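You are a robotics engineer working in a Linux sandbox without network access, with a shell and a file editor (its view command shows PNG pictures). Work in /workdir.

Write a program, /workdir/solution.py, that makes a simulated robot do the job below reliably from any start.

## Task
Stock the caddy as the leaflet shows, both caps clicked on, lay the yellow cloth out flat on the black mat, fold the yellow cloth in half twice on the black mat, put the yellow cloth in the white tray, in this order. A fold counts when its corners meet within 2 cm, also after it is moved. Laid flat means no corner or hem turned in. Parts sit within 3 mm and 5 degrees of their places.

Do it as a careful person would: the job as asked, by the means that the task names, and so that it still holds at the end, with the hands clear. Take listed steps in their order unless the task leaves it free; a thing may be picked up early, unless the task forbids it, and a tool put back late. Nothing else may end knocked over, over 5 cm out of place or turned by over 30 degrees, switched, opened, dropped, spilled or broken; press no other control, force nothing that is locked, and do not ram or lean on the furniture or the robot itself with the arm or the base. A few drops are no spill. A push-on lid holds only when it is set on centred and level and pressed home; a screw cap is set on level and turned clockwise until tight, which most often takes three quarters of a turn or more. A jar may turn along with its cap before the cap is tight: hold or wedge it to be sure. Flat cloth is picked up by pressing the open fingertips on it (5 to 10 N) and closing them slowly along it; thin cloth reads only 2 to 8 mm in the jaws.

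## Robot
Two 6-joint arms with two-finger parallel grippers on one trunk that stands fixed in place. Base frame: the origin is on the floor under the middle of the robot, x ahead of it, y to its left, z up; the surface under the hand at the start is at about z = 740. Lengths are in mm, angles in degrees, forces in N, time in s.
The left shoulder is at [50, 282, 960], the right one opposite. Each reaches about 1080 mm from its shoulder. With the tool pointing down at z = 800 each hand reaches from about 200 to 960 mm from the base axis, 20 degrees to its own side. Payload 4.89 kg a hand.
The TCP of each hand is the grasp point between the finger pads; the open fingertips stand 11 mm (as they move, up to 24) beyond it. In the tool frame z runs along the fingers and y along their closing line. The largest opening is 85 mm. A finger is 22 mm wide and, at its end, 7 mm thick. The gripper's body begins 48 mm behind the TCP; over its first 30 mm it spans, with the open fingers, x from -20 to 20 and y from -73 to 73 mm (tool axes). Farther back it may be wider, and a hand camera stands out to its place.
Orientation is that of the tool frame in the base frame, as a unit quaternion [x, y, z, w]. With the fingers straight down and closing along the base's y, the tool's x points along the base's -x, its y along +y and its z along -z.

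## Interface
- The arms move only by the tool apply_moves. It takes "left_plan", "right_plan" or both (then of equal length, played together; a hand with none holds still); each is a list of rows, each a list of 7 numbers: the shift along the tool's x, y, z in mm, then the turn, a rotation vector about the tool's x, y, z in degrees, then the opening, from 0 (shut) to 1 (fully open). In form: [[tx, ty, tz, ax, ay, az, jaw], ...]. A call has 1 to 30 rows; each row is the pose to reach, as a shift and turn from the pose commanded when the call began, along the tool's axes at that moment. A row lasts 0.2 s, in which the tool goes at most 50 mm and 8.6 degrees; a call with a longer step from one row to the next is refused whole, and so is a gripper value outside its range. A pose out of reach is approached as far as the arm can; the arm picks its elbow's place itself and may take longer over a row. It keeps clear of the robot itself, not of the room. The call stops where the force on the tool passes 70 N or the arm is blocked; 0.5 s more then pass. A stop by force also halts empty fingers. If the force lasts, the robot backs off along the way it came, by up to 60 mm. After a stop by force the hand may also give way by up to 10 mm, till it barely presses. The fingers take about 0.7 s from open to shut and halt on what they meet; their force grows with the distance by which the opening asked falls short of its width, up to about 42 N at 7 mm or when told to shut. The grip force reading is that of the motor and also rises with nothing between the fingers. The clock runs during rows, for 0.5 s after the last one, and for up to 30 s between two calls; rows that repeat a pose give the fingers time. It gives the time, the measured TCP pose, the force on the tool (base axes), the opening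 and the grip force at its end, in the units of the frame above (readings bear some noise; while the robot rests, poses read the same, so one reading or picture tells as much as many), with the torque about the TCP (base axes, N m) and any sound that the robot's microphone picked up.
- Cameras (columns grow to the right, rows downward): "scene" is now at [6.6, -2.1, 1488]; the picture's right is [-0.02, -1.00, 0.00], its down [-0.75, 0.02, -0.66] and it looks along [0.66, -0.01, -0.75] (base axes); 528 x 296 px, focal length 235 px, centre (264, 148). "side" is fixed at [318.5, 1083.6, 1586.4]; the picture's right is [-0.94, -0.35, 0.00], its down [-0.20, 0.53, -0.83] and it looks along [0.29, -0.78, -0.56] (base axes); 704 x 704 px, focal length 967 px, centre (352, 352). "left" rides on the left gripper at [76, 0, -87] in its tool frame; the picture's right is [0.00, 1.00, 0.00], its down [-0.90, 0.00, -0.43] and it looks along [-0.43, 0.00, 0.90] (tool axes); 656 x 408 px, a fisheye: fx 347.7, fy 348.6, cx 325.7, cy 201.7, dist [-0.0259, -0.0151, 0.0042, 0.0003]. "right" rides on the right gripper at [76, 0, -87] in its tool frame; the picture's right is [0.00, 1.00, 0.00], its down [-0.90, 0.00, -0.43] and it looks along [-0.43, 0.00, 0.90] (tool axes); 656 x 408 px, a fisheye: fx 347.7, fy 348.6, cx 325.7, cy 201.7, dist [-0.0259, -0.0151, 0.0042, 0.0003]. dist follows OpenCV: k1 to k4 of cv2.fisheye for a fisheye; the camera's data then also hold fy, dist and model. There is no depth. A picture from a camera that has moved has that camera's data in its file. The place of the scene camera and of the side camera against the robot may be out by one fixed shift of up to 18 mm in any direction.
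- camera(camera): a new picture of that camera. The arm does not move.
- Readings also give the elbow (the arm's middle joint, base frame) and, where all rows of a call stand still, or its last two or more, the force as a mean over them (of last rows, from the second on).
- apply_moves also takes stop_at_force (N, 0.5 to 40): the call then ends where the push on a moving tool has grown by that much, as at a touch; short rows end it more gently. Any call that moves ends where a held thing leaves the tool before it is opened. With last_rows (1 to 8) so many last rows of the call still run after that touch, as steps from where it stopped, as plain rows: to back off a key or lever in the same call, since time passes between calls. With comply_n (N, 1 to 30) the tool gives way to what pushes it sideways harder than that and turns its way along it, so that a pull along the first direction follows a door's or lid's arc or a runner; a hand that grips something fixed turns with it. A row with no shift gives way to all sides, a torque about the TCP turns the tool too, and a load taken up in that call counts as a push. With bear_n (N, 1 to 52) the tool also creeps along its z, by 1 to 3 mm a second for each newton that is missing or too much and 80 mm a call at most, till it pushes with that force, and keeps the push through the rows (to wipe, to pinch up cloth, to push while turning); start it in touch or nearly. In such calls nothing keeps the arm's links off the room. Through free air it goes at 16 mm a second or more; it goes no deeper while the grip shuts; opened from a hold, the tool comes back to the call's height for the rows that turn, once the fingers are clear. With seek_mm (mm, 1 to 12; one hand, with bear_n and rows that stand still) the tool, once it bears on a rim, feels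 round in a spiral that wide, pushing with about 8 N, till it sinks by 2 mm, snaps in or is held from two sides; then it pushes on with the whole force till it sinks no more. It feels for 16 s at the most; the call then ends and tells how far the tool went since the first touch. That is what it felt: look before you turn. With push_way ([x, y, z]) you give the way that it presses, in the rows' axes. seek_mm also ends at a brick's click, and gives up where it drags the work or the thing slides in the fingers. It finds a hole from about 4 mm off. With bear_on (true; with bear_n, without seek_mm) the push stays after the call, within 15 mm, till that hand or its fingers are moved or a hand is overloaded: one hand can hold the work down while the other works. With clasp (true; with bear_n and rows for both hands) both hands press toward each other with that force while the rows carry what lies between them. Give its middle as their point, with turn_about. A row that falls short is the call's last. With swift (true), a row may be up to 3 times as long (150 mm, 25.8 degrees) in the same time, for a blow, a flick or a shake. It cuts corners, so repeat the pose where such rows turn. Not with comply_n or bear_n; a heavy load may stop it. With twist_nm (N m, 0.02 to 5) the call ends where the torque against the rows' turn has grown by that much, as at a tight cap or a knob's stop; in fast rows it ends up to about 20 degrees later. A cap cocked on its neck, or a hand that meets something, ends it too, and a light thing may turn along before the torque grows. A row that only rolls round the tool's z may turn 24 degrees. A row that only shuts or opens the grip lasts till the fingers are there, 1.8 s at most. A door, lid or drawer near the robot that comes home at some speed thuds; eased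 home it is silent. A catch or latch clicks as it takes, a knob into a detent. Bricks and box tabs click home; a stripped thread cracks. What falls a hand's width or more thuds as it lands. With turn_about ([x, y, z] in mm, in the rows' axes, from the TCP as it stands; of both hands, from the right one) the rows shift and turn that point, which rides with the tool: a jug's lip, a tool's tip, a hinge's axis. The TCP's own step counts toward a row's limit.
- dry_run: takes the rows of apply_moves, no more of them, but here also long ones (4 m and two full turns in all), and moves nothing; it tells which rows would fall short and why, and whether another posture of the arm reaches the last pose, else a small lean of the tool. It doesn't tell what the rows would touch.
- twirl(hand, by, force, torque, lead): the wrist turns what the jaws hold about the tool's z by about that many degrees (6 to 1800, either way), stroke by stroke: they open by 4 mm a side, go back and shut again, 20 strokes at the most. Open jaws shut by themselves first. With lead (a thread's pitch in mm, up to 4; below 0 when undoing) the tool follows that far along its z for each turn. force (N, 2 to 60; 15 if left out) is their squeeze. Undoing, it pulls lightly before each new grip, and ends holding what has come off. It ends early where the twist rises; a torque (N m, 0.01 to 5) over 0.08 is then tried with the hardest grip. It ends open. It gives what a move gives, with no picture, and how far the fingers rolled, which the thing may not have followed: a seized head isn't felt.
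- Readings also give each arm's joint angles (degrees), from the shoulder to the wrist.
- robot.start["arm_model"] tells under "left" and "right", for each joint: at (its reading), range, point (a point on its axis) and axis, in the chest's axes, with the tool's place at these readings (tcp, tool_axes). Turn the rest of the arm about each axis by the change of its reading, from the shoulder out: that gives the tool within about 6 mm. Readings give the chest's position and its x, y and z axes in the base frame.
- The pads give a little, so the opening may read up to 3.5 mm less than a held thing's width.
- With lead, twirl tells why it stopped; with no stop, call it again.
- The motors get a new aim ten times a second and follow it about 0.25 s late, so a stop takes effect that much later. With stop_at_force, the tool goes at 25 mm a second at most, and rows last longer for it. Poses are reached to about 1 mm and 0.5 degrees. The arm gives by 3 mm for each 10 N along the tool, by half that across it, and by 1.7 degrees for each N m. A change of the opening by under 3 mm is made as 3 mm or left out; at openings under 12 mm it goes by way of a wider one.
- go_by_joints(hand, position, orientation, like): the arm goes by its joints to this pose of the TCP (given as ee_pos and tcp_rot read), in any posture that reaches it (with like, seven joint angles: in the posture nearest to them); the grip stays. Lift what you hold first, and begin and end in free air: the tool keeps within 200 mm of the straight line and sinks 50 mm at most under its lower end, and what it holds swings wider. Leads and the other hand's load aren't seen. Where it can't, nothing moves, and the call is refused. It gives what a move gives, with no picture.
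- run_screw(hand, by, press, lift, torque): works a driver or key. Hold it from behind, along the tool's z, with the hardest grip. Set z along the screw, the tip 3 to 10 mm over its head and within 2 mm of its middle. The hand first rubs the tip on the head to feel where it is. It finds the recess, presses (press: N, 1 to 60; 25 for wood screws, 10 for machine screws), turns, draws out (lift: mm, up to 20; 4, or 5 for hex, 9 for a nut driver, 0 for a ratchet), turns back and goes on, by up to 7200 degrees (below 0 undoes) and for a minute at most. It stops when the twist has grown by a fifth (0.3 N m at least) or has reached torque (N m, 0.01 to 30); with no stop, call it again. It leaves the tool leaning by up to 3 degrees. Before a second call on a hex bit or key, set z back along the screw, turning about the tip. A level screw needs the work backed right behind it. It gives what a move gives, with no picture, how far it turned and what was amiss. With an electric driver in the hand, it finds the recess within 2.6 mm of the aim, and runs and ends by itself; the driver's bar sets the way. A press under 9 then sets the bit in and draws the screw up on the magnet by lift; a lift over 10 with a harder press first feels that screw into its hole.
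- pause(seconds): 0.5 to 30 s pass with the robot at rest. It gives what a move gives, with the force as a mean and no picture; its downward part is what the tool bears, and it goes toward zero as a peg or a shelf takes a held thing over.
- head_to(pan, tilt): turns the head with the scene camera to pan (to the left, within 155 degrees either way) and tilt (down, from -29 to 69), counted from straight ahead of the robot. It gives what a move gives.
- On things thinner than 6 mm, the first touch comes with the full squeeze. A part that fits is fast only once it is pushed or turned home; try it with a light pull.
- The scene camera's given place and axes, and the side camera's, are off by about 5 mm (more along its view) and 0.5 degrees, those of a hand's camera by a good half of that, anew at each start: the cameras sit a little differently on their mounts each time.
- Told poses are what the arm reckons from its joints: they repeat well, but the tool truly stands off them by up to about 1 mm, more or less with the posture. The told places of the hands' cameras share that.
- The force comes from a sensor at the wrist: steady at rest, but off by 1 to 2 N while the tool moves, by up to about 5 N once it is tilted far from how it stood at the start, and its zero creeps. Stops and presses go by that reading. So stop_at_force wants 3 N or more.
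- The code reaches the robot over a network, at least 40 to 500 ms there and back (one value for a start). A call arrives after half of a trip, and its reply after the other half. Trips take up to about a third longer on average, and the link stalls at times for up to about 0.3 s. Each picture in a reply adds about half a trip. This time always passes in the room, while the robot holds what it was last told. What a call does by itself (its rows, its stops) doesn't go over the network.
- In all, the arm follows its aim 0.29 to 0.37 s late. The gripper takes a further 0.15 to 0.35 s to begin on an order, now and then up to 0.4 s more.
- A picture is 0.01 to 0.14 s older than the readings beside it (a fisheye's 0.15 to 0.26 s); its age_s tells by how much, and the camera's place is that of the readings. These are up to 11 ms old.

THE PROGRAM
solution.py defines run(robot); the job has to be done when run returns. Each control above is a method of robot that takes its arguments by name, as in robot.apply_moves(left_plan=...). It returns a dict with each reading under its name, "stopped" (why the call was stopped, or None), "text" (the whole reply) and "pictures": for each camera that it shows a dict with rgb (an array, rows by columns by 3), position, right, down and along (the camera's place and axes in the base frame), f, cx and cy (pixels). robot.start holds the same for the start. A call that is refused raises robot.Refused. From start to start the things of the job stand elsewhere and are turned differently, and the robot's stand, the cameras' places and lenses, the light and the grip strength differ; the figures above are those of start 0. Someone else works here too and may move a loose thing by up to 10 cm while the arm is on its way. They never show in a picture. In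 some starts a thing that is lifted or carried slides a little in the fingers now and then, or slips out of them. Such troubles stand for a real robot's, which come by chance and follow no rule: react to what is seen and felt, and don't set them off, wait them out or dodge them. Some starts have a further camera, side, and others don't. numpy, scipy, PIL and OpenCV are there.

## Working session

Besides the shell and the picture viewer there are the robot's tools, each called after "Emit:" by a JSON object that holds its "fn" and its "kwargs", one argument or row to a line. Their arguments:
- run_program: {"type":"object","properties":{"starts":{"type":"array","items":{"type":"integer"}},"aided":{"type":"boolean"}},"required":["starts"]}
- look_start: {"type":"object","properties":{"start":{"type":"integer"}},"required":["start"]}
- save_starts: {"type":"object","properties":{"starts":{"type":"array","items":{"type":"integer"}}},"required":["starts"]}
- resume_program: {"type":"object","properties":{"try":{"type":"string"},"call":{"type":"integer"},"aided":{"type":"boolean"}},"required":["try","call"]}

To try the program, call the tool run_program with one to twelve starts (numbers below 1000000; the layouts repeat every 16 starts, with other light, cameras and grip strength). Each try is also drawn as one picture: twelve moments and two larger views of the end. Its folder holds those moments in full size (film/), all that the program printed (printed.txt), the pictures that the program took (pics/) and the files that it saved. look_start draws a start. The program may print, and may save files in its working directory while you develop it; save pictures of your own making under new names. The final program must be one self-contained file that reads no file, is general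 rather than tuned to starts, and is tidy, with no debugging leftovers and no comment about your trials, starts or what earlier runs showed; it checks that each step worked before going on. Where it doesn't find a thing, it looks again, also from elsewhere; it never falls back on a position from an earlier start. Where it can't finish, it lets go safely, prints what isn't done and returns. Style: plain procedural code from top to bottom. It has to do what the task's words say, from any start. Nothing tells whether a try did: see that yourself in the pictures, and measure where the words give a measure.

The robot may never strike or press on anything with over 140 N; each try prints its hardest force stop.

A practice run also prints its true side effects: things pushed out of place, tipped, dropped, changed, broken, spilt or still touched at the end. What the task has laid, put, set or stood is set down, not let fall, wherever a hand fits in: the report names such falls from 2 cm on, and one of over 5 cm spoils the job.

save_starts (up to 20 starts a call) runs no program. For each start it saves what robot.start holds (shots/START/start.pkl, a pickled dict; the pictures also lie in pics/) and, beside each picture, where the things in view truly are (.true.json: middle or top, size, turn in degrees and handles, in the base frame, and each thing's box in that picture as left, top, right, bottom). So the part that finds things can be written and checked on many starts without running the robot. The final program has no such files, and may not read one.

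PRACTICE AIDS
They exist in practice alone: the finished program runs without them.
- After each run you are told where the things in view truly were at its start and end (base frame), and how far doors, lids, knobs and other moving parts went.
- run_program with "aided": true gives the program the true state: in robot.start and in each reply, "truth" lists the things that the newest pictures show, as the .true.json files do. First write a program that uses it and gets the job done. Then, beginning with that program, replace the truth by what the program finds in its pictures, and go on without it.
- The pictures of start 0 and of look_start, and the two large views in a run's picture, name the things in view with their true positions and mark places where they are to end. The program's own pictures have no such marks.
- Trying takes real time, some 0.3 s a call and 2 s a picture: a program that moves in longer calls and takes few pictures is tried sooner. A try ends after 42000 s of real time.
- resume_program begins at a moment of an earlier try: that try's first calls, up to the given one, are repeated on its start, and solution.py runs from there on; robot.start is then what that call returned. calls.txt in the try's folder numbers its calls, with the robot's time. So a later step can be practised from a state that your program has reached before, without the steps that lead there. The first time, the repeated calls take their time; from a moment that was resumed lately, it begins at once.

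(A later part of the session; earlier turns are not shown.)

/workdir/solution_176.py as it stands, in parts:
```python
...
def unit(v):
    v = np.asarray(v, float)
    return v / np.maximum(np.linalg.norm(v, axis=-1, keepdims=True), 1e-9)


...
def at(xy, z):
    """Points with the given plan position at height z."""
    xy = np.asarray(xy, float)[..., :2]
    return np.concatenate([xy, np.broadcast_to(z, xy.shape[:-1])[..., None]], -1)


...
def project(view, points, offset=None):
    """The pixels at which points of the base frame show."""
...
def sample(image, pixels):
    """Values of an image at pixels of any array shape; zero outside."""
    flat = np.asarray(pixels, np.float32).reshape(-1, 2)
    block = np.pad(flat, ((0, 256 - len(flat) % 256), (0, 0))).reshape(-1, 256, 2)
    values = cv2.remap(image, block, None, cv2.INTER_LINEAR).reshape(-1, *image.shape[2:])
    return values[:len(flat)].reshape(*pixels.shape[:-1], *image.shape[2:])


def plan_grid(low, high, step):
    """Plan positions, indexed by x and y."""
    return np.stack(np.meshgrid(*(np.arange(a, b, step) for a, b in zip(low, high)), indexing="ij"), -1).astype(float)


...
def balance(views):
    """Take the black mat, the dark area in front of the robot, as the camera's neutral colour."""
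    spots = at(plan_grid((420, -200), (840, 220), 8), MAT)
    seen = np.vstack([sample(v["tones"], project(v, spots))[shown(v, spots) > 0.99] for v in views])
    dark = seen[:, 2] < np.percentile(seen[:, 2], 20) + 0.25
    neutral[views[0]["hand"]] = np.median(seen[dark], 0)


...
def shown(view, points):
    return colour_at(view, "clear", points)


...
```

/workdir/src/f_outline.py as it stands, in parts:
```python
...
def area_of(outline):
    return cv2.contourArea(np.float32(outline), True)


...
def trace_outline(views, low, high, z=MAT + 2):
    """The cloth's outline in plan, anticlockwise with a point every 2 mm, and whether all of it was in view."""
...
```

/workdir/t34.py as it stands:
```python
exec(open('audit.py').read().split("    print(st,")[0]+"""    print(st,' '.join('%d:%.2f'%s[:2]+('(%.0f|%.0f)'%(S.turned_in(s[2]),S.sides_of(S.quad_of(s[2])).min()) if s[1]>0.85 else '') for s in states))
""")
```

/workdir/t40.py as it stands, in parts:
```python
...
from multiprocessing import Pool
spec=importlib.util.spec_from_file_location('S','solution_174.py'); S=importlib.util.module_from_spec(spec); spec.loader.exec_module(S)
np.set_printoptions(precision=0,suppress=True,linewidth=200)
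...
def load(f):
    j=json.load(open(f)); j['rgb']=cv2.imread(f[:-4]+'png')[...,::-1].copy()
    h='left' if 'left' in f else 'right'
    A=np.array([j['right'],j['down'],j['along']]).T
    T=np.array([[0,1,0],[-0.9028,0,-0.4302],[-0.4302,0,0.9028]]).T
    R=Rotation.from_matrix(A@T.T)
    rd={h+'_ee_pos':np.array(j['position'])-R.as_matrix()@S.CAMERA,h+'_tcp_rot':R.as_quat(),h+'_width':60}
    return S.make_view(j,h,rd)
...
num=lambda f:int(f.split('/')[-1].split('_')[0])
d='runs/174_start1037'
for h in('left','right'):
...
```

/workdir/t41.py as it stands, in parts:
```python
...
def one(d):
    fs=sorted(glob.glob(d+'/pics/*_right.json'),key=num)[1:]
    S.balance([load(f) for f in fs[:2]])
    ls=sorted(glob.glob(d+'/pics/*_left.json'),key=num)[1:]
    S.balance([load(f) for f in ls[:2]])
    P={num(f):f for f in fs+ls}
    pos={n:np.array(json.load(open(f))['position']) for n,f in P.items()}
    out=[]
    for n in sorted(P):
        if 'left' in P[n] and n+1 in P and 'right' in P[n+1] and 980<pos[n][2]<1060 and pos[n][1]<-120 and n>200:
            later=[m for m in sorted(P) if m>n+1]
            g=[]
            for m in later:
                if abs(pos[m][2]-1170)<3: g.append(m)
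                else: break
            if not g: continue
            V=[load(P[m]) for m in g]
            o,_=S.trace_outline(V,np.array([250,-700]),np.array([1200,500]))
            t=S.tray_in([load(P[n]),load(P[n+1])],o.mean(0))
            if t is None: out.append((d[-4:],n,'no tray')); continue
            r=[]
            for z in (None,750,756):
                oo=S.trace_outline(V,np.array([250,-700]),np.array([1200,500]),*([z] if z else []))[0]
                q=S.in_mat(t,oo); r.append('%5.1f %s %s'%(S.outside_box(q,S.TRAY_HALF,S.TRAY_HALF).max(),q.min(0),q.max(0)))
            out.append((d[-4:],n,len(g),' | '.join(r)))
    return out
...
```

```bash
cd /workdir && cat src/e_caddy.py | cut -c1-200 && sed -n 118,161p runs/176_start1059/calls.txt | tr '\n' ';' && ls runs/176_start1059/pics | grep png | sort -n | tail -32 | tr '\n' ' '
```

```text
# ---------------------------------------------------------------- stocking the caddy

CARRY = 866.0  # the height at which a carried part's foot, or a fingertip, clears all the others
HOSTS = {"white cap": ("spray", 80.5, 103.0), "red top": ("tube", 56.5, 72.0)}  # what it goes on, its seat and top
FLAT_SLACK = [5, 5, 0.01, 0.01, 0.01, 3]
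FREE_SPOT = (-60, -40)  # where on the mat a fallen part is stood up again
RIGHTING_YAW = -130.0  # and the way its top is laid for that


def seat_of(caddy, name):
    """Where the foot of a part belongs."""
    place, axes = caddy
    host, z, _ = HOSTS.get(name, (name, 0, 0))
    return place + axes @ [HOLES[host][0], 0, z - HOLE_DEPTH]


def survey(robot, mat, again=False):
    """Views of the table left of the mat; again takes them from other places and of the mat too."""
    spots = [(-130, 410, 90, 25), (10, 230, 90, 6), (140, 410, 90, 25)]
    if again:
        spots = [(80, 330, 0, 8), (-130, 330, 0, 22), (-130, 0, 0, 18), (20, 20, 0, 10)]
    rise(robot, ["left"], 900)
    return [look_from(robot, "left", at(on_mat(mat, x, y), 1110), yaw, pitch) for x, y, yaw, pitch in spots]


def work_yaw(caddy):
    """The yaw for work at the caddy: the fingers across it and the camera at its emptier end."""
    middle = middle_yaw("left", caddy[0])
    return middle + np.clip(wrap(heading(-caddy[1][:, 0]) - middle), -165, 165)


def find_caddy(robot, mat, views, stocked, before=None):
    """The caddy's top middle and axes. If the views don't show it, more are taken and added to them."""
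    yaws = np.arange(0, 360, 5) if before is None else heading(before[1][:, 0]) + np.arange(-85, 90, 5)
    for again in (False, True, None):
        if views:
            middle, yaw, score = match_plan(views, "teal", CADDY_TOP, *PARTS_AREA, caddy_pattern, 90, yaws, 2.5)
            if score > 0.25:
                caddy, met = fit_caddy(views, (at(middle, CADDY_TOP), turn(UP * yaw)), stocked, [5, 5, 0.02, 0.5, 0.3, 3])
                trace("caddy", score, caddy[0], heading(caddy[1][:, 0]), met)
                if met > 0.35:
                    return before if before and length(caddy[0] - before[0]) < 3 else caddy
        if again is not None:
            views += survey(robot, mat, again or len(views) > 1)
    raise Stuck("the caddy was not found")


def calibrate_on_caddy(robot, caddy, views):
    views = look_both_ways(robot, "left", caddy[0], 965) + views[-1:]
    exact, met = fit_caddy(views, caddy, [], [5, 5, 0.02, 1, 0.6, 3], calibrate=True)
    trace("calibrated", exact[0], heading(exact[1][:, 0]), rotvec(swing(UP, exact[1][:, 2])), met, mount["left"])
    return exact


def obstacles(mat, caddy, stocked, loose):
    """What the hand has to keep off, as upright cylinders (x, y, radius, top)."""
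    place, axes = caddy
    things = [(*(place + axes @ [x, y, 0])[:2], 12, CADDY_TOP + 3) for x in range(-65, 66, 13) for y in (-18, 18)]
    things += [(*on_mat(mat, MAT_HALF[0] + 50 + 0.5 * z, y), 10, TABLE + z + 20) for y in range(0, 320, 20) for z in (0, 50, 100, 200)]
    for name, (foot, axis) in {**loose, **{name: (seat_of(caddy, name), UP) for name in stocked}}.items():
        for z in np.linspace(0, height_of(name), 9):
            x, y, level = foot + axis * z
            things.append((x, y, radius_of(name, z), level + 12 * (z < height_of(name) or axis[2] < 0.5)))
    return np.array(things)


def clearance(place, axes, opening, things):
    """The least room beside the hand as it comes down to this pose."""
    half, end = opening / 2, tip(opening)
    boxes = [(0, 11, half + 8, end), (0, 14, half + 17, end - 22), (0, 18, half + 32, end - 40), (0, 21, 70, -48),
             (0, 50, 70, -78), (76, 32, 35, -62)]  # middle and half size in x, half size in y, lowest z
    room = 40.0
    for middle, half_x, half_y, z in boxes:
        corner = place + axes @ [middle, 0, z]
        near = things[things[:, 3] > corner[2] - abs(axes[2, 0]) * half_x - 4]
        local = np.abs((near[:, :2] - corner[:2]) @ unit(axes[:2, :2].T).T)
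        room = np.min(length(np.maximum(local - [half_x, half_y], 0)) - near[:, 2], initial=room)
    return room


def grasp_yaw(place, opening, things, liked, every=5):
    """The yaw, out of those a whole number of steps from the liked one, that leaves the hand enough room."""
    middle = middle_yaw("left", place)
    yaws = middle + np.clip(wrap(liked + np.arange(0, 360, every) - middle), -165, 165)
    return max(yaws, key=lambda yaw: min(clearance(place, down(yaw), opening, things), 20) - abs(yaw - yaws[0]) / 60)


def come_down(robot, place, free_to):
    """Go down to a place, feeling for anything in the way below the height free_to. True if it got there."""
    if pose("left")[0][2] > free_to + 10:
        go(robot, "left", at(place, free_to), ease=2)
    return go(robot, "left", place, step=5, settle=1, stop_at_force=4)


def holds(name):
    return abs(now["left_width"] - PARTS[name]["width"]) < 4 and asked["left"] == 0


def let_go(robot):
    if asked["left"] == 0:
        jaws(robot, ["left"], min(now["left_width"] + 16, FULL))
    rise(robot, ["left"], CARRY + 24, step=25)


def set_down(robot, place, axes):
    """Put the held part down with the tool in this pose."""
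    rise(robot, ["left"], place[2] + CARRY - TABLE, ease=2)
    if go(robot, "left", at(place, pose("left")[0][2]), axes, ease=2):
        come_down(robot, place - UP, place[2] + 25)
    let_go(robot)


def pick_part(robot, name, foot, things, liked_yaw):
    """Take a standing part. Gives its foot and axis in the tool's frame, or None with the hand empty and raised."""
    part, floor = PARTS[name], foot[2]
    opening = part["width"] + 18
    axes = down(grasp_yaw(foot + UP * part["grip"], opening, things, liked_yaw))
    go(robot, "left", at(foot, CARRY + 20), axes, opening, settle=1)
    score, foot, _ = search_part([look(robot, "left")], name, plan_grid(foot[:2] - 12, foot[:2] + 12, 2))
    trace("hover", name, score, foot, foot is not None and clearance(foot + UP * part["grip"], axes, opening, things))
    if score > 0.5 and come_down(robot, at(foot, floor + part["grip"]), CARRY):
        view = look(robot, "left")
        there = likeness([view], name, at(foot, floor)[None], UP)[0]
        foot, _, met = fit_part([view], name, at(foot, floor), UP, (1.5, 0.02, 0.3))
        trace("between", name, there, foot, met, pose("left")[0])
        if there > 0.3 and met > 0.3:
            if length((foot - pose("left")[0])[:2]) > 1:
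                go(robot, "left", at(foot, pose("left")[0][2]))
            jaws(robot, ["left"], 0)
            place, axes = pose("left")
            if holds(name) and rise(robot, ["left"], CARRY + part["grip"], ease=2) and holds(name):
                return (foot - place) @ axes * [1, 0, 1], UP @ axes
    let_go(robot)
    return None


def right_part(robot, mat, name, foot, axis, things):
    """One step toward standing a fallen part up: onto the free mat, or there a quarter turn with the hand leaning."""
    part, spot, way = PARTS[name], on_mat(mat, *FREE_SPOT), RIGHTING_YAW
    opening, lying = part["width"] + 18, abs(axis[2]) < 0.5
    middle = foot + axis * height_of(name) / 2
    yaw = heading(axis) if lying else way
    if length(middle[:2] - spot) > 110 or abs(wrap(yaw - way)) > 25:
        z = tip(part["width"]) + 3 if lying else part["grip"]
        place = at(middle, floor_at(mat, middle) + z)
        grasp = grasp_yaw(place, opening, things, yaw, 180 if lying else 5)
        take, put = (place, down(grasp)), (at(spot, MAT + z), down(grasp + way - yaw))
    elif lying:
        take = at(foot + axis * part["grip"], MAT + 25), down(yaw, 55)
        put = at(spot, MAT + part["grip"]), down(way, -35)
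    else:
        take = at(middle[:2] - (25 - part["width"] / 2) * toward(way), MAT + part["grip"]), down(way, -35)
        put = at(spot, MAT + 25), down(way + 180, 55)
    if go(robot, "left", at(take[0], CARRY + 30), take[1], opening) and come_down(robot, take[0], CARRY):
        jaws(robot, ["left"], 0)
        if holds(name):
            set_down(robot, *put)
    let_go(robot)


def find_held(view, name, held):
    """Where the part sits in the fingers now (its foot and axis in the tool's frame), and whether it has slid."""
    place, axes = pose("left")
    best = first = fit_part([view], name, place + axes @ held[0], axes @ held[1], (0.6, 0.03, 1.0))
    if first[2] < 0.45:
        swung = [axes @ turn([0, lean, 0]) for lean in (0, -8, 8, -16, 16)]
        fits = [fit_part([view], name, place + a @ held[0], a @ held[1], (2, 5, 4)) for a in swung]
        best = max([first] + fits, key=lambda fit: fit[2] + 0.15 * (fit is first))
    trace("held", name, (best[0] - place) @ axes, best[1] @ axes, first[2], best[2])
    return ((best[0] - place) @ axes, best[1] @ axes), best is not first


def pose_for(held, foot, axis, yaw):
    """The pose of the tool that brings a held part's foot to a place and its axis into a direction."""
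    axes = swing(down(yaw) @ held[1], axis) @ down(yaw)
    return foot - axes @ held[0], axes


def sight_seat(view, caddy, stocked, name):
    """The caddy and the part's seat as this close view shows them, or None if the caddy isn't there."""
    caddy, met = fit_caddy([view], caddy, stocked, FLAT_SLACK, reaches=(4, 2.5, 1.5))
    seat = seat_of(caddy, name)
    trace("sight caddy", name, seat, met)
    if name in HOSTS:
        host, z, _ = HOSTS[name]
        foot, axis, met = fit_part([view], host, seat_of(caddy, host), caddy[1][:, 2], (1, 0.1, 0.1), HOLE_DEPTH + 1)
        seat = foot + axis * z
        trace("sight host", name, seat, met)
    return (caddy, seat) if met > 0.3 else None


def gap_to(seat, axis, held):
    place, axes = pose("left")
    return (place + axes @ held[0] - seat) @ axis


def clicked():
    return any(sound in str(now.get("heard", "")) for sound in ("snap", "click"))


def push_home(robot, name, seat, axis, held):
    """Push a part that has entered its seat the rest of the way, a little at a time."""
    for _ in range(10):
        if clicked() if name in HOSTS else gap_to(seat, axis, held) < 1.5:
            return True
        if gap_to(seat, axis, held) < -5 or now["left_force"][2] > (35 if name in HOSTS else 12):
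            break
        shift(robot, "left", -2.5 * axis, settle=1)
        trace("pushed", gap_to(seat, axis, held), now.get("heard"))
    if name in HOSTS:
        return clicked() or press_cap(robot, seat + axis * height_of(name), axis)
    return gap_to(seat, axis, held) < 8


def press_cap(robot, top, axis):
    """Let go of a cap that has been set on and press it home with the shut fingertips."""
    let_go(robot)
    axes = swing(-pose("left")[1][:, 2], axis) @ pose("left")[1]
    go(robot, "left", top + axis * (CARRY + 34 - top[2]), axes)
    jaws(robot, ["left"], 0)
    go(robot, "left", top + axis * (tip(0) - 3), step=5, stop_at_force=4)
    play(robot, {"left": [(*pose("left"), 0)] * 12}, bear_n=52)
    trace("pressed", gap_to(top, axis, [UP * tip(0)]), now.get("heard"))
    home = clicked()
    shift(robot, "left", 30 * axis, step=10)
    return home


def put_in(robot, mat, caddy, stocked, name, gripped):
    """Bring the held part to its seat and push it home. Gives the caddy and whether the part is in."""
    mouth = HOSTS[name][2] - HOSTS[name][1] if name in HOSTS else HOLE_DEPTH
    nudges = [at(toward(137.5 * k) * 0.45 * np.sqrt(max(k - 1, 0)), 0) for k in range(14)]
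    seat, near, held = seat_of(caddy, name), False, gripped
    for _ in range(len(nudges) + 6):
        axis, yaw = caddy[1][:, 2], work_yaw(caddy)
        if near:
            go(robot, "left", *pose_for(held, seat + axis * (mouth + 5), axis, yaw), step=5, settle=2, stop_at_force=6)
        else:
            go(robot, "left", *pose_for(held, seat + axis * (CARRY - seat[2]), axis, yaw), ease=2, settle=2)
        if not holds(name) or not nudges:
            break
        view = look(robot, "left")
        held, slid = find_held(view, name, gripped)
        if slid:
            gripped = held
        sighted = sight_seat(view, caddy, stocked, name)
        if not sighted:
            rise(robot, ["left"], CARRY + held[0][2])
            caddy = find_caddy(robot, mat, [], stocked, caddy)
            seat, near = seat_of(caddy, name), False
            continue
        caddy, seat = sighted
        if slid or not near:
            near = True
            continue
        place, axes = pose_for(held, seat + nudges.pop(0), axis, yaw)
        depths = np.r_[mouth + np.array([4, 4, 3, 2, 1, 0, -1, -2]), np.arange(mouth - 4, -5, -2.0)]
        play(robot, {"left": [(place + axis * d, axes, 0) for d in depths]}, stop_at_force=5)
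        gap = gap_to(seat, axis, held)
        trace("set", name, gap, now.get("heard"), pose("left")[0] + pose("left")[1] @ held[0] - seat - axis * gap)
        if holds(name) and gap < (6 if name in HOSTS else mouth - 10) and push_home(robot, name, seat, axis, held):
            return caddy, True
        if not holds(name):
            break
        if name not in HOSTS and 1.5 < abs(gap - mouth) < 10:
            # The foot stands on the caddy's top, which tells how far it really is from the fingers.
            gripped = held = held[0] + unit(held[0] - CAMERA) * (gap - mouth), held[1]
        shift(robot, "left", axis * max(mouth + 5 - gap_to(seat, axis, held), 3), step=10)
    return caddy, False


def find_parts(views, mat, caddy, names, search):
    """The foot and axis of those of the named parts that the views show loose on the table."""
    spots = plan_grid(*PARTS_AREA, 2.0).reshape(-1, 2)
    x, y = in_mat(mat, spots).T
    spots = spots[(x > -MAT_HALF[0] - 20) & (y > -MAT_HALF[1]) & ((x < MAT_HALF[0] + 20) | (y > MAT_HALF[1]))]
    spots = spots[outside_box((spots - caddy[0][:2]) @ caddy[1][:2, :2], *CADDY_HALF) > 3]
    loose = {}
    for name in names:
        score, foot, axis = search(views, name, spots)
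        trace("part", name, score, foot, axis)
        if score > 0.5:
            loose[name] = foot, axis
            for z in np.arange(0, height_of(name), 10):
                spots = spots[length(spots - (foot + axis * z)[:2]) > PARTS[name]["width"] / 2 + 6]
    return loose


def inspect_part(robot, name, foot, axis):
    """Look closely at a part that may have fallen. Gives its foot and axis."""
    middle = (foot + axis * height_of(name) / 2)[:2]
    views = look_both_ways(robot, "left", middle, 975)
    score, *found = search_fallen(views, name, plan_grid(middle - 70, middle + 70, 2))
    trace("inspected", name, score, *found)
    if score > 0.45:
        foot, axis = found
    if name in HOSTS and axis[2] > 0.5 and is_hollow(views, name, foot):
        return foot + UP * height_of(name), -UP
    if name in HOSTS and axis[2] < 0.5 and axis[:2] @ toward(RIGHTING_YAW) < 0:
        return foot + axis * height_of(name), -axis
    return foot, axis


def shows_seated(views, caddy, stocked, name):
    capped = any(HOSTS[cap][0] == name for cap in stocked if cap in HOSTS)
    score = likeness(views, name, seat_of(caddy, name)[None], caddy[1][:, 2], -1 if name in HOSTS else HOLE_DEPTH + 4)[0]
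    trace("seated", name, score)
    return capped or score > 0.2


def stock_caddy(robot, mat):
    """Put the parts in, in the leaflet's order. Gives the caddy."""
    stocked, caddy, failures = [], None, 0
    while failures < 12:
        views = survey(robot, mat)
        if caddy is None:
            caddy = calibrate_on_caddy(robot, find_caddy(robot, mat, views, stocked), views)
        else:
            caddy = find_caddy(robot, mat, views, stocked, caddy)
        unseen = [name for name in PARTS if name not in stocked or not shows_seated(views, caddy, stocked, name)]
        loose = find_parts(views, mat, caddy, unseen, search_part)
        doubtful = failures or len(loose) < len(unseen)
        if doubtful:
            views += survey(robot, mat, again=True)
            loose = find_parts(views, mat, caddy, unseen, search_fallen)
        stocked = [name for name in stocked if name not in loose]
        if len(stocked) == len(PARTS):
            return caddy
        name = next(name for name in PARTS if name not in stocked)
        failures += 1
        if name not in loose:
            failures += 3
            continue
        foot, axis = inspect_part(robot, name, *loose.pop(name)) if doubtful else loose.pop(name)
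        things = obstacles(mat, caddy, stocked, loose)
        if axis[2] < 0.5:
            right_part(robot, mat, name, foot, axis, things)
            continue
        held = pick_part(robot, name, at(foot, floor_at(mat, foot)), things, work_yaw(caddy))
        if held:
            caddy, seated = put_in(robot, mat, caddy, stocked, name, held)
            if seated:
                stocked, failures = stocked + [name], 0
            elif holds(name):
                set_down(robot, *pose_for(held, at(on_mat(mat, *FREE_SPOT), MAT), UP, 0))
            let_go(robot)
    raise Stuck("the %s could not be put in its place" % name)
118 238.6 s apply_moves;119 242.4 s apply_moves;120 242.6 s camera;121 245.0 s apply_moves;122 245.2 s camera;123 247.6 s apply_moves;124 247.8 s camera;125 252.9 s apply_moves;126 253.1 s camera;127 255.7 s apply_moves;128 255.9 s camera;129 258.9 s apply_moves;130 259.1 s camera;131 261.3 s apply_moves;132 261.5 s camera;133 269.0 s apply_moves;134 269.2 s camera;135 271.6 s apply_moves;136 271.8 s camera;137 274.1 s apply_moves;138 274.4 s camera;139 279.6 s apply_moves;140 279.9 s camera;141 282.4 s apply_moves;142 282.6 s camera;143 285.6 s apply_moves;144 285.9 s camera;145 288.0 s apply_moves;146 288.2 s camera;147 295.6 s apply_moves;148 295.8 s camera;149 298.2 s apply_moves;150 298.4 s camera;151 300.8 s apply_moves;152 301.0 s camera;153 306.1 s apply_moves;154 306.3 s camera;155 308.9 s apply_moves;156 309.1 s camera;157 312.1 s apply_moves;158 312.3 s camera;159 314.5 s apply_moves;160 314.7 s camera;161 321.1 s apply_moves;104_left.png 106_left.png 108_left.png 112_left.png 117_left.png 119_left.png 130_left.png 133_left.png 135_left.png 137_left.png 141_left.png 148_left.png 151_left.png 153_left.png 155_left.png 158_left.png 160_left.png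 162_left.png 164_left.png 167_left.png 169_left.png 171_left.png 173_left.png 176_left.png 178_left.png 180_left.png 182_left.png 185_left.png 187_left.png 189_left.png 191_left.png 193_left.png 
```

```bash
cd /workdir && (timeout 100 python3 t34.py 176 1052 1058 1054 1049 > t34_176a.txt 2>&1 &) ; cat stages.py | head -30; nproc
```

```text
"""stages.py RUN starts: all top views after the cloth first lay open"""
exec(open('audit.py').read().replace('c-190,c+191,1.9)[:200,:200]','c-R,c+R+1,R/130)[:260,:260]').replace("c=(o.min(0)","R=185 if S.area_of(o)>0.33*290**2 else 110; c=(o.min(0)").replace("R=Rot","RR=Rot").replace("R.as_","RR.as_").split("    print(st,")[0]+"""    ims=[s[3] for s in states[-7:]]; ims+=[np.zeros_like(ims[0])]
    rows+= [np.hstack(ims[:4]),np.hstack(ims[4:])]
cv2.imwrite('v/audit.png',np.vstack(rows))
""")
2
```

```bash
cd /workdir && sed -n 78,118p runs/176_start1059/calls.txt | tr '\n' ';'; python3 - <<'EOF'
import cv2,json,numpy as np
d='runs/176_start1059/pics/'
ims=[]
for n in (108,112,117,119,130,133,135,137,141,148,151,153):
    j=json.load(open(d+'%03d_left.json'%n)); print(n,np.round(j['position']),np.round(j['along'],2))
    im=cv2.resize(cv2.imread(d+'%03d_left.png'%n),None,fx=.62,fy=.62,interpolation=cv2.INTER_AREA); cv2.putText(im,str(n),(4,18),0,.6,(0,0,255),2); ims.append(im)
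cv2.imwrite('v/b1059.png',np.vstack([np.hstack(ims[i:i+4]) for i in (0,4,8)]))
EOF
timeout 100 python3 stages.py 176 1052 1058; cat t34_176a.txt
```

```text
78 169.5 s apply_moves;79 169.8 s camera;80 172.1 s apply_moves;81 172.4 s camera;82 174.7 s apply_moves;83 174.9 s camera;84 180.1 s apply_moves;85 180.3 s camera;86 181.8 s apply_moves;87 186.8 s apply_moves;88 187.1 s camera;89 188.8 s apply_moves;90 190.5 s apply_moves;91 193.1 s apply_moves;92 193.4 s camera;93 195.4 s apply_moves;94 195.6 s camera;95 200.7 s apply_moves;96 201.9 s apply_moves;97 203.2 s apply_moves;98 204.5 s apply_moves;99 205.7 s apply_moves;100 207.8 s apply_moves;101 209.0 s apply_moves;102 210.1 s apply_moves;103 213.7 s apply_moves;104 213.9 s camera;105 216.3 s apply_moves;106 216.5 s camera;107 218.9 s apply_moves;108 219.1 s camera;109 223.7 s apply_moves;110 223.9 s camera;111 225.4 s apply_moves;112 230.5 s apply_moves;113 230.7 s camera;114 232.9 s apply_moves;115 234.6 s apply_moves;116 236.1 s apply_moves;117 237.5 s apply_moves;118 238.6 s apply_moves;108 [380. 277. 974.] [ 0.42  0.11 -0.9 ]
112 [379. 277. 856.] [ 0.42  0.11 -0.9 ]
117 [623. 305. 981.] [ 0.42  0.07 -0.9 ]
119 [621. 304. 969.] [ 0.43  0.06 -0.9 ]
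130 [ 502.  429. 1110.] [-0.  0. -1.]
133 [ 663.  264. 1110.] [-0.    0.34 -0.94]
135 [ 769.  460. 1110.] [ 0.    0.02 -1.  ]
137 [573. 432. 973.] [ 0.41  0.1  -0.9 ]
141 [573. 434. 856.] [ 0.41  0.1  -0.9 ]
148 [ 501.  426. 1110.] [-0.    0.01 -1.  ]
151 [ 662.  265. 1110.] [ 0.    0.34 -0.94]
153 [ 768.  461. 1110.] [ 0.    0.01 -1.  ]
1049 206:0.17 260:0.41 522:0.53 731:0.99(5|284) 748:1.00(5|284) 764:0.99(4|282) 772:0.99(4|283) 787:0.97(8|281) 804:0.51 818:0.50 837:0.26 852:0.25 876:0.26
1052 184:0.16 204:0.23 413:1.00(10|289) 431:1.01(9|289) 447:0.99(14|280) 469:0.99(13|280) 577:1.02(13|289) 586:1.01(12|289) 594:1.02(12|289) 616:0.98(13|282) 633:0.98(10|282) 641:0.98(10|281) 661:0.98(12|282) 681:0.99(12|280) 696:0.98(14|280) 717:0.51 731:0.50 752:0.26 768:0.27 785:0.27 809:0.26
1054 250:0.26 336:1.04(10|291) 345:1.04(10|291) 353:1.04(10|291) 374:1.04(13|293) 398:1.01(12|290) 416:1.02(13|290) 436:1.04(11|293) 451:1.05(11|294) 459:1.05(10|294) 479:1.04(10|293) 487:1.04(11|294) 495:1.05(11|294) 504:1.04(11|294) 518:1.01(11|286) 538:1.06(9|297) 556:1.05(9|297) 564:1.06(9|297) 572:1.05(9|298) 587:1.02(12|289) 604:0.53 619:0.51 640:0.27 656:0.27 680:0.26
1058 231:0.19 285:0.41 380:1.01(5|290) 407:0.99(5|286) 424:0.51 439:0.50 461:0.27 477:0.26 496:0.24
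```

View /workdir/v/b1059.png

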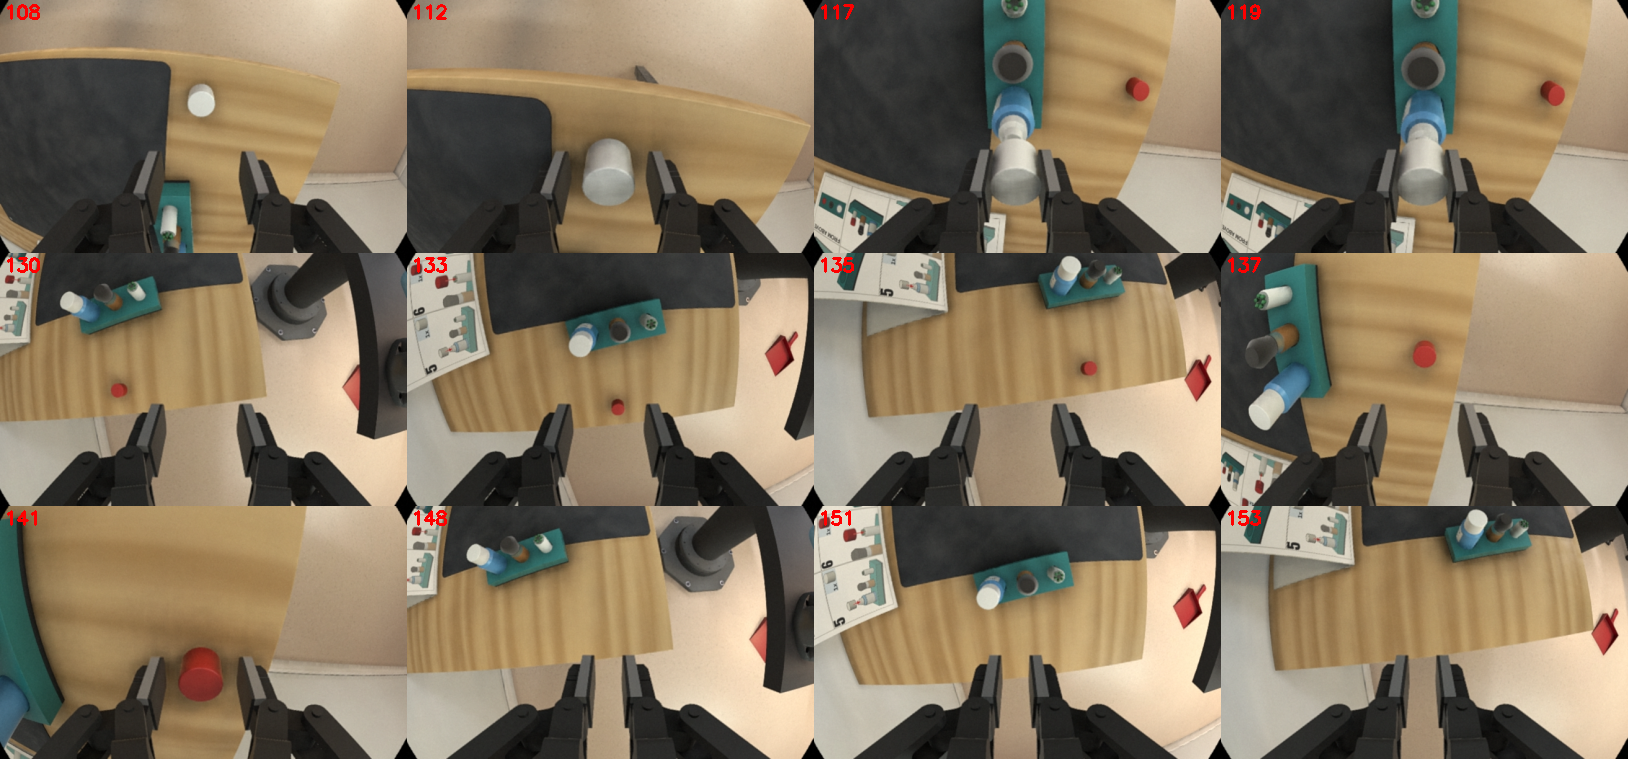

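View /workdir/v/audit.png

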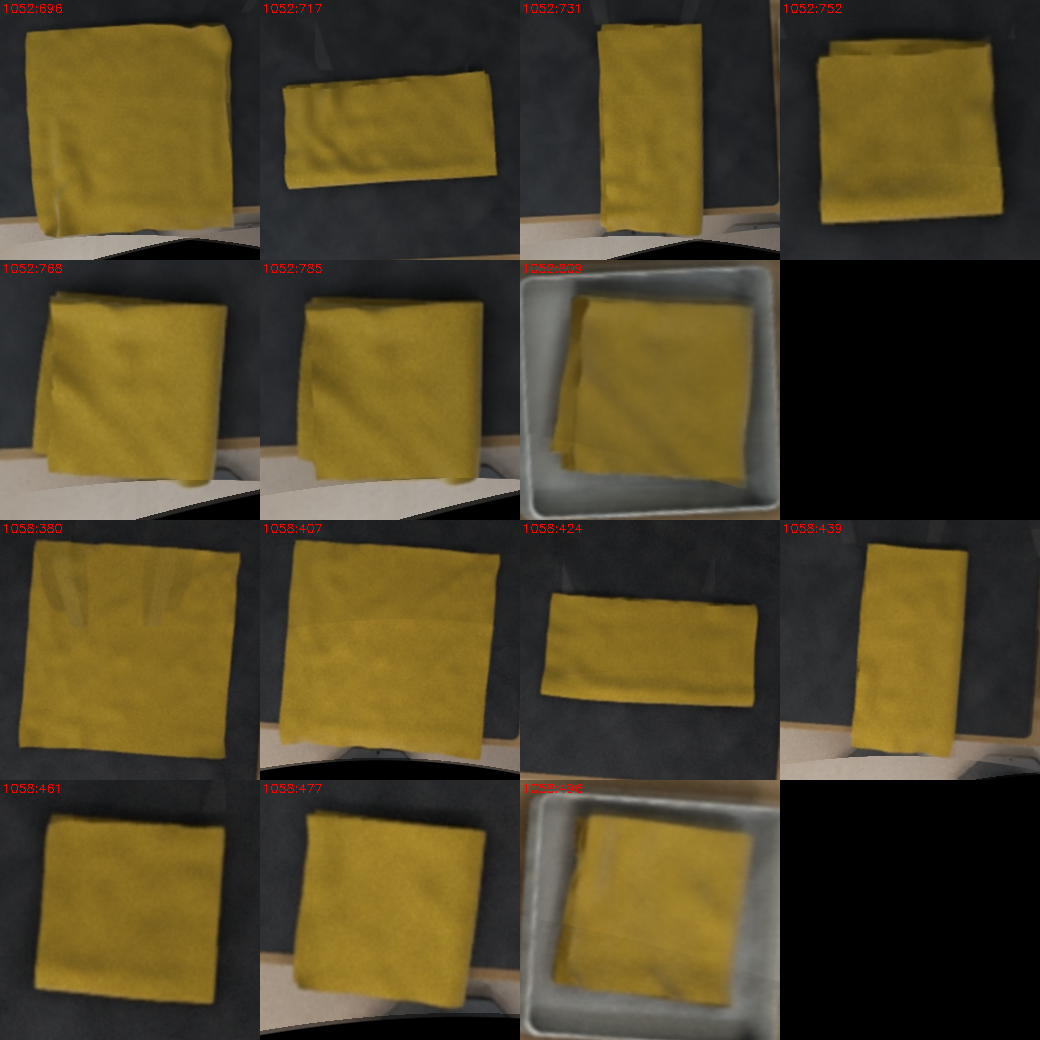

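```bash
cd /workdir && ls runs | grep "start10[0-9][0-9]" | cut -d_ -f1 | sort | uniq -c | awk '$1>=6{printf "%s(%s) ",$2,$1}'; echo; grep -n "def quad_of" -A22 src/f_outline.py | cut -c1-170; cat > t44.py <<'EOF'
exec(open('t40.py').read().replace('solution_174.py','solution_176.py').split("d='runs/174_start1037'")[0])
import pickle,collections
cv2.setNumThreads(1)
def one(d):
    fs=sorted(glob.glob(d+'/pics/*_right.json'),key=num)[1:]
    if len(fs)<20: return d,[]
    S.balance([load(f) for f in fs[:2]])
    G=[];last=-9
    for f in fs[-30:]:
        z=json.load(open(f))['position'][2]
        if abs(z-1170)<3:
            if num(f)-last>3: G.append([])
            G[-1].append(f); last=num(f)
    if abs(z-1140)<3: G.append([f])
    out=[]
    for k,g in enumerate(G[::-1]):
        V=[load(f) for f in g[:3]]
        z=756 if len(g)==1 else 744
        o,_=S.trace_outline(V,np.array([280,-600]),np.array([850,300]),z)
        if o is None or S.area_of(o)>0.36*290**2: break
        c=(o.min(0)+o.max(0))/2; gr=S.at(S.plan_grid(c-105,c+106,1)[:210,:210],z)
        w=[S.shown(v,gr)*S.unit(v['position']-gr)[...,2]**16+1e-12 for v in V]
        im=(sum(a[...,None]*S.sample(v['rgb'],S.project(v,gr)) for a,v in zip(w,V))/sum(w)[...,None]).astype(np.uint8)[::-1,::-1,::-1].copy()
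        out.append((g,o,im,c))
    return d,out[::-1]
cnt=collections.Counter(d.split('/')[1].split('_')[0] for d in glob.glob('runs/*_start10[0-9][0-9]'))
ds=sorted(d for d in glob.glob('runs/*_start10[0-9][0-9]') if cnt[d.split('/')[1].split('_')[0]]>=12)
with Pool(2) as p: R=dict(p.map(one,ds,chunksize=2))
pickle.dump(R,open('folds.pkl','wb')); print(len(R))
EOF
time OMP_NUM_THREADS=1 OPENBLAS_NUM_THREADS=1 timeout 280 python3 t44.py; python3 - <<'EOF'
import pickle,cv2,numpy as np
R=pickle.load(open('/workdir/folds.pkl','rb'))
def lab(im,t): im=im.copy(); cv2.putText(im,t,(2,12),0,.45,(0,0,255),1); return im
ims=[lab(v[-1][2],d[-4:]) for d,v in R.items() if '176_' in d and v]
ims+=[np.zeros_like(ims[0])]
for d,v in R.items():
    if d[-4:] in('1014','1022','1035','1054'):
        v=[s for s in v if len(s[0])>1]
        ims+=[lab(s[2],d[-4:]+t) for s,t in zip((v[0],v[-2],v[-1]),('fold','edge','tray'))]
cv2.imwrite('/workdir/v/f44.png',np.vstack([np.hstack(ims[i:i+6]) for i in range(0,24,6)]))
EOF
```

```text
118(12) 135(12) 157(12) 174(12) 176(12) 
72:def quad_of(outline):
73-    """The corners, anticlockwise, of the four-sided figure whose sides best follow the outline."""
74-    corners = cv2.boxPoints(cv2.minAreaRect(np.float32(outline))).astype(float)
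75-    corners = corners if area_of(corners) > 0 else corners[::-1]
76-    ends = [length(outline - corner).argmin() for corner in corners]
77-    lines = []
78-    for k in range(4):
79-        side = stretch_of(outline, ends[k], ends[(k + 1) % 4])
80-        if len(side) < 20:
81-            return corners
82-        way, point = cv2.fitLine(np.float32(side[4:-4]), cv2.DIST_HUBER, 0, 0.01, 0.01).reshape(2, 2)
83-        lines.append(np.r_[left_of(way), -left_of(way) @ point])
84-    meets = np.cross(np.roll(lines, 1, 0), lines)
85-    return meets[:, :2] / meets[:, 2:] if np.abs(meets[:, 2]).min() > 0.5 else corners
86-
87-
88-def quad_toward(outline, way):
89-    """The outline's four corners, anticlockwise, beginning with the two that lie farthest back along a way."""
90-    quad = quad_of(outline)
91-    return np.roll(quad, -((quad + np.roll(quad, -1, 0)) @ way).argmin(), 0)
92-
93-
94-def sides_of(quad):
60
real	0m25.463s
user	0m42.781s
sys	0m3.514s
```

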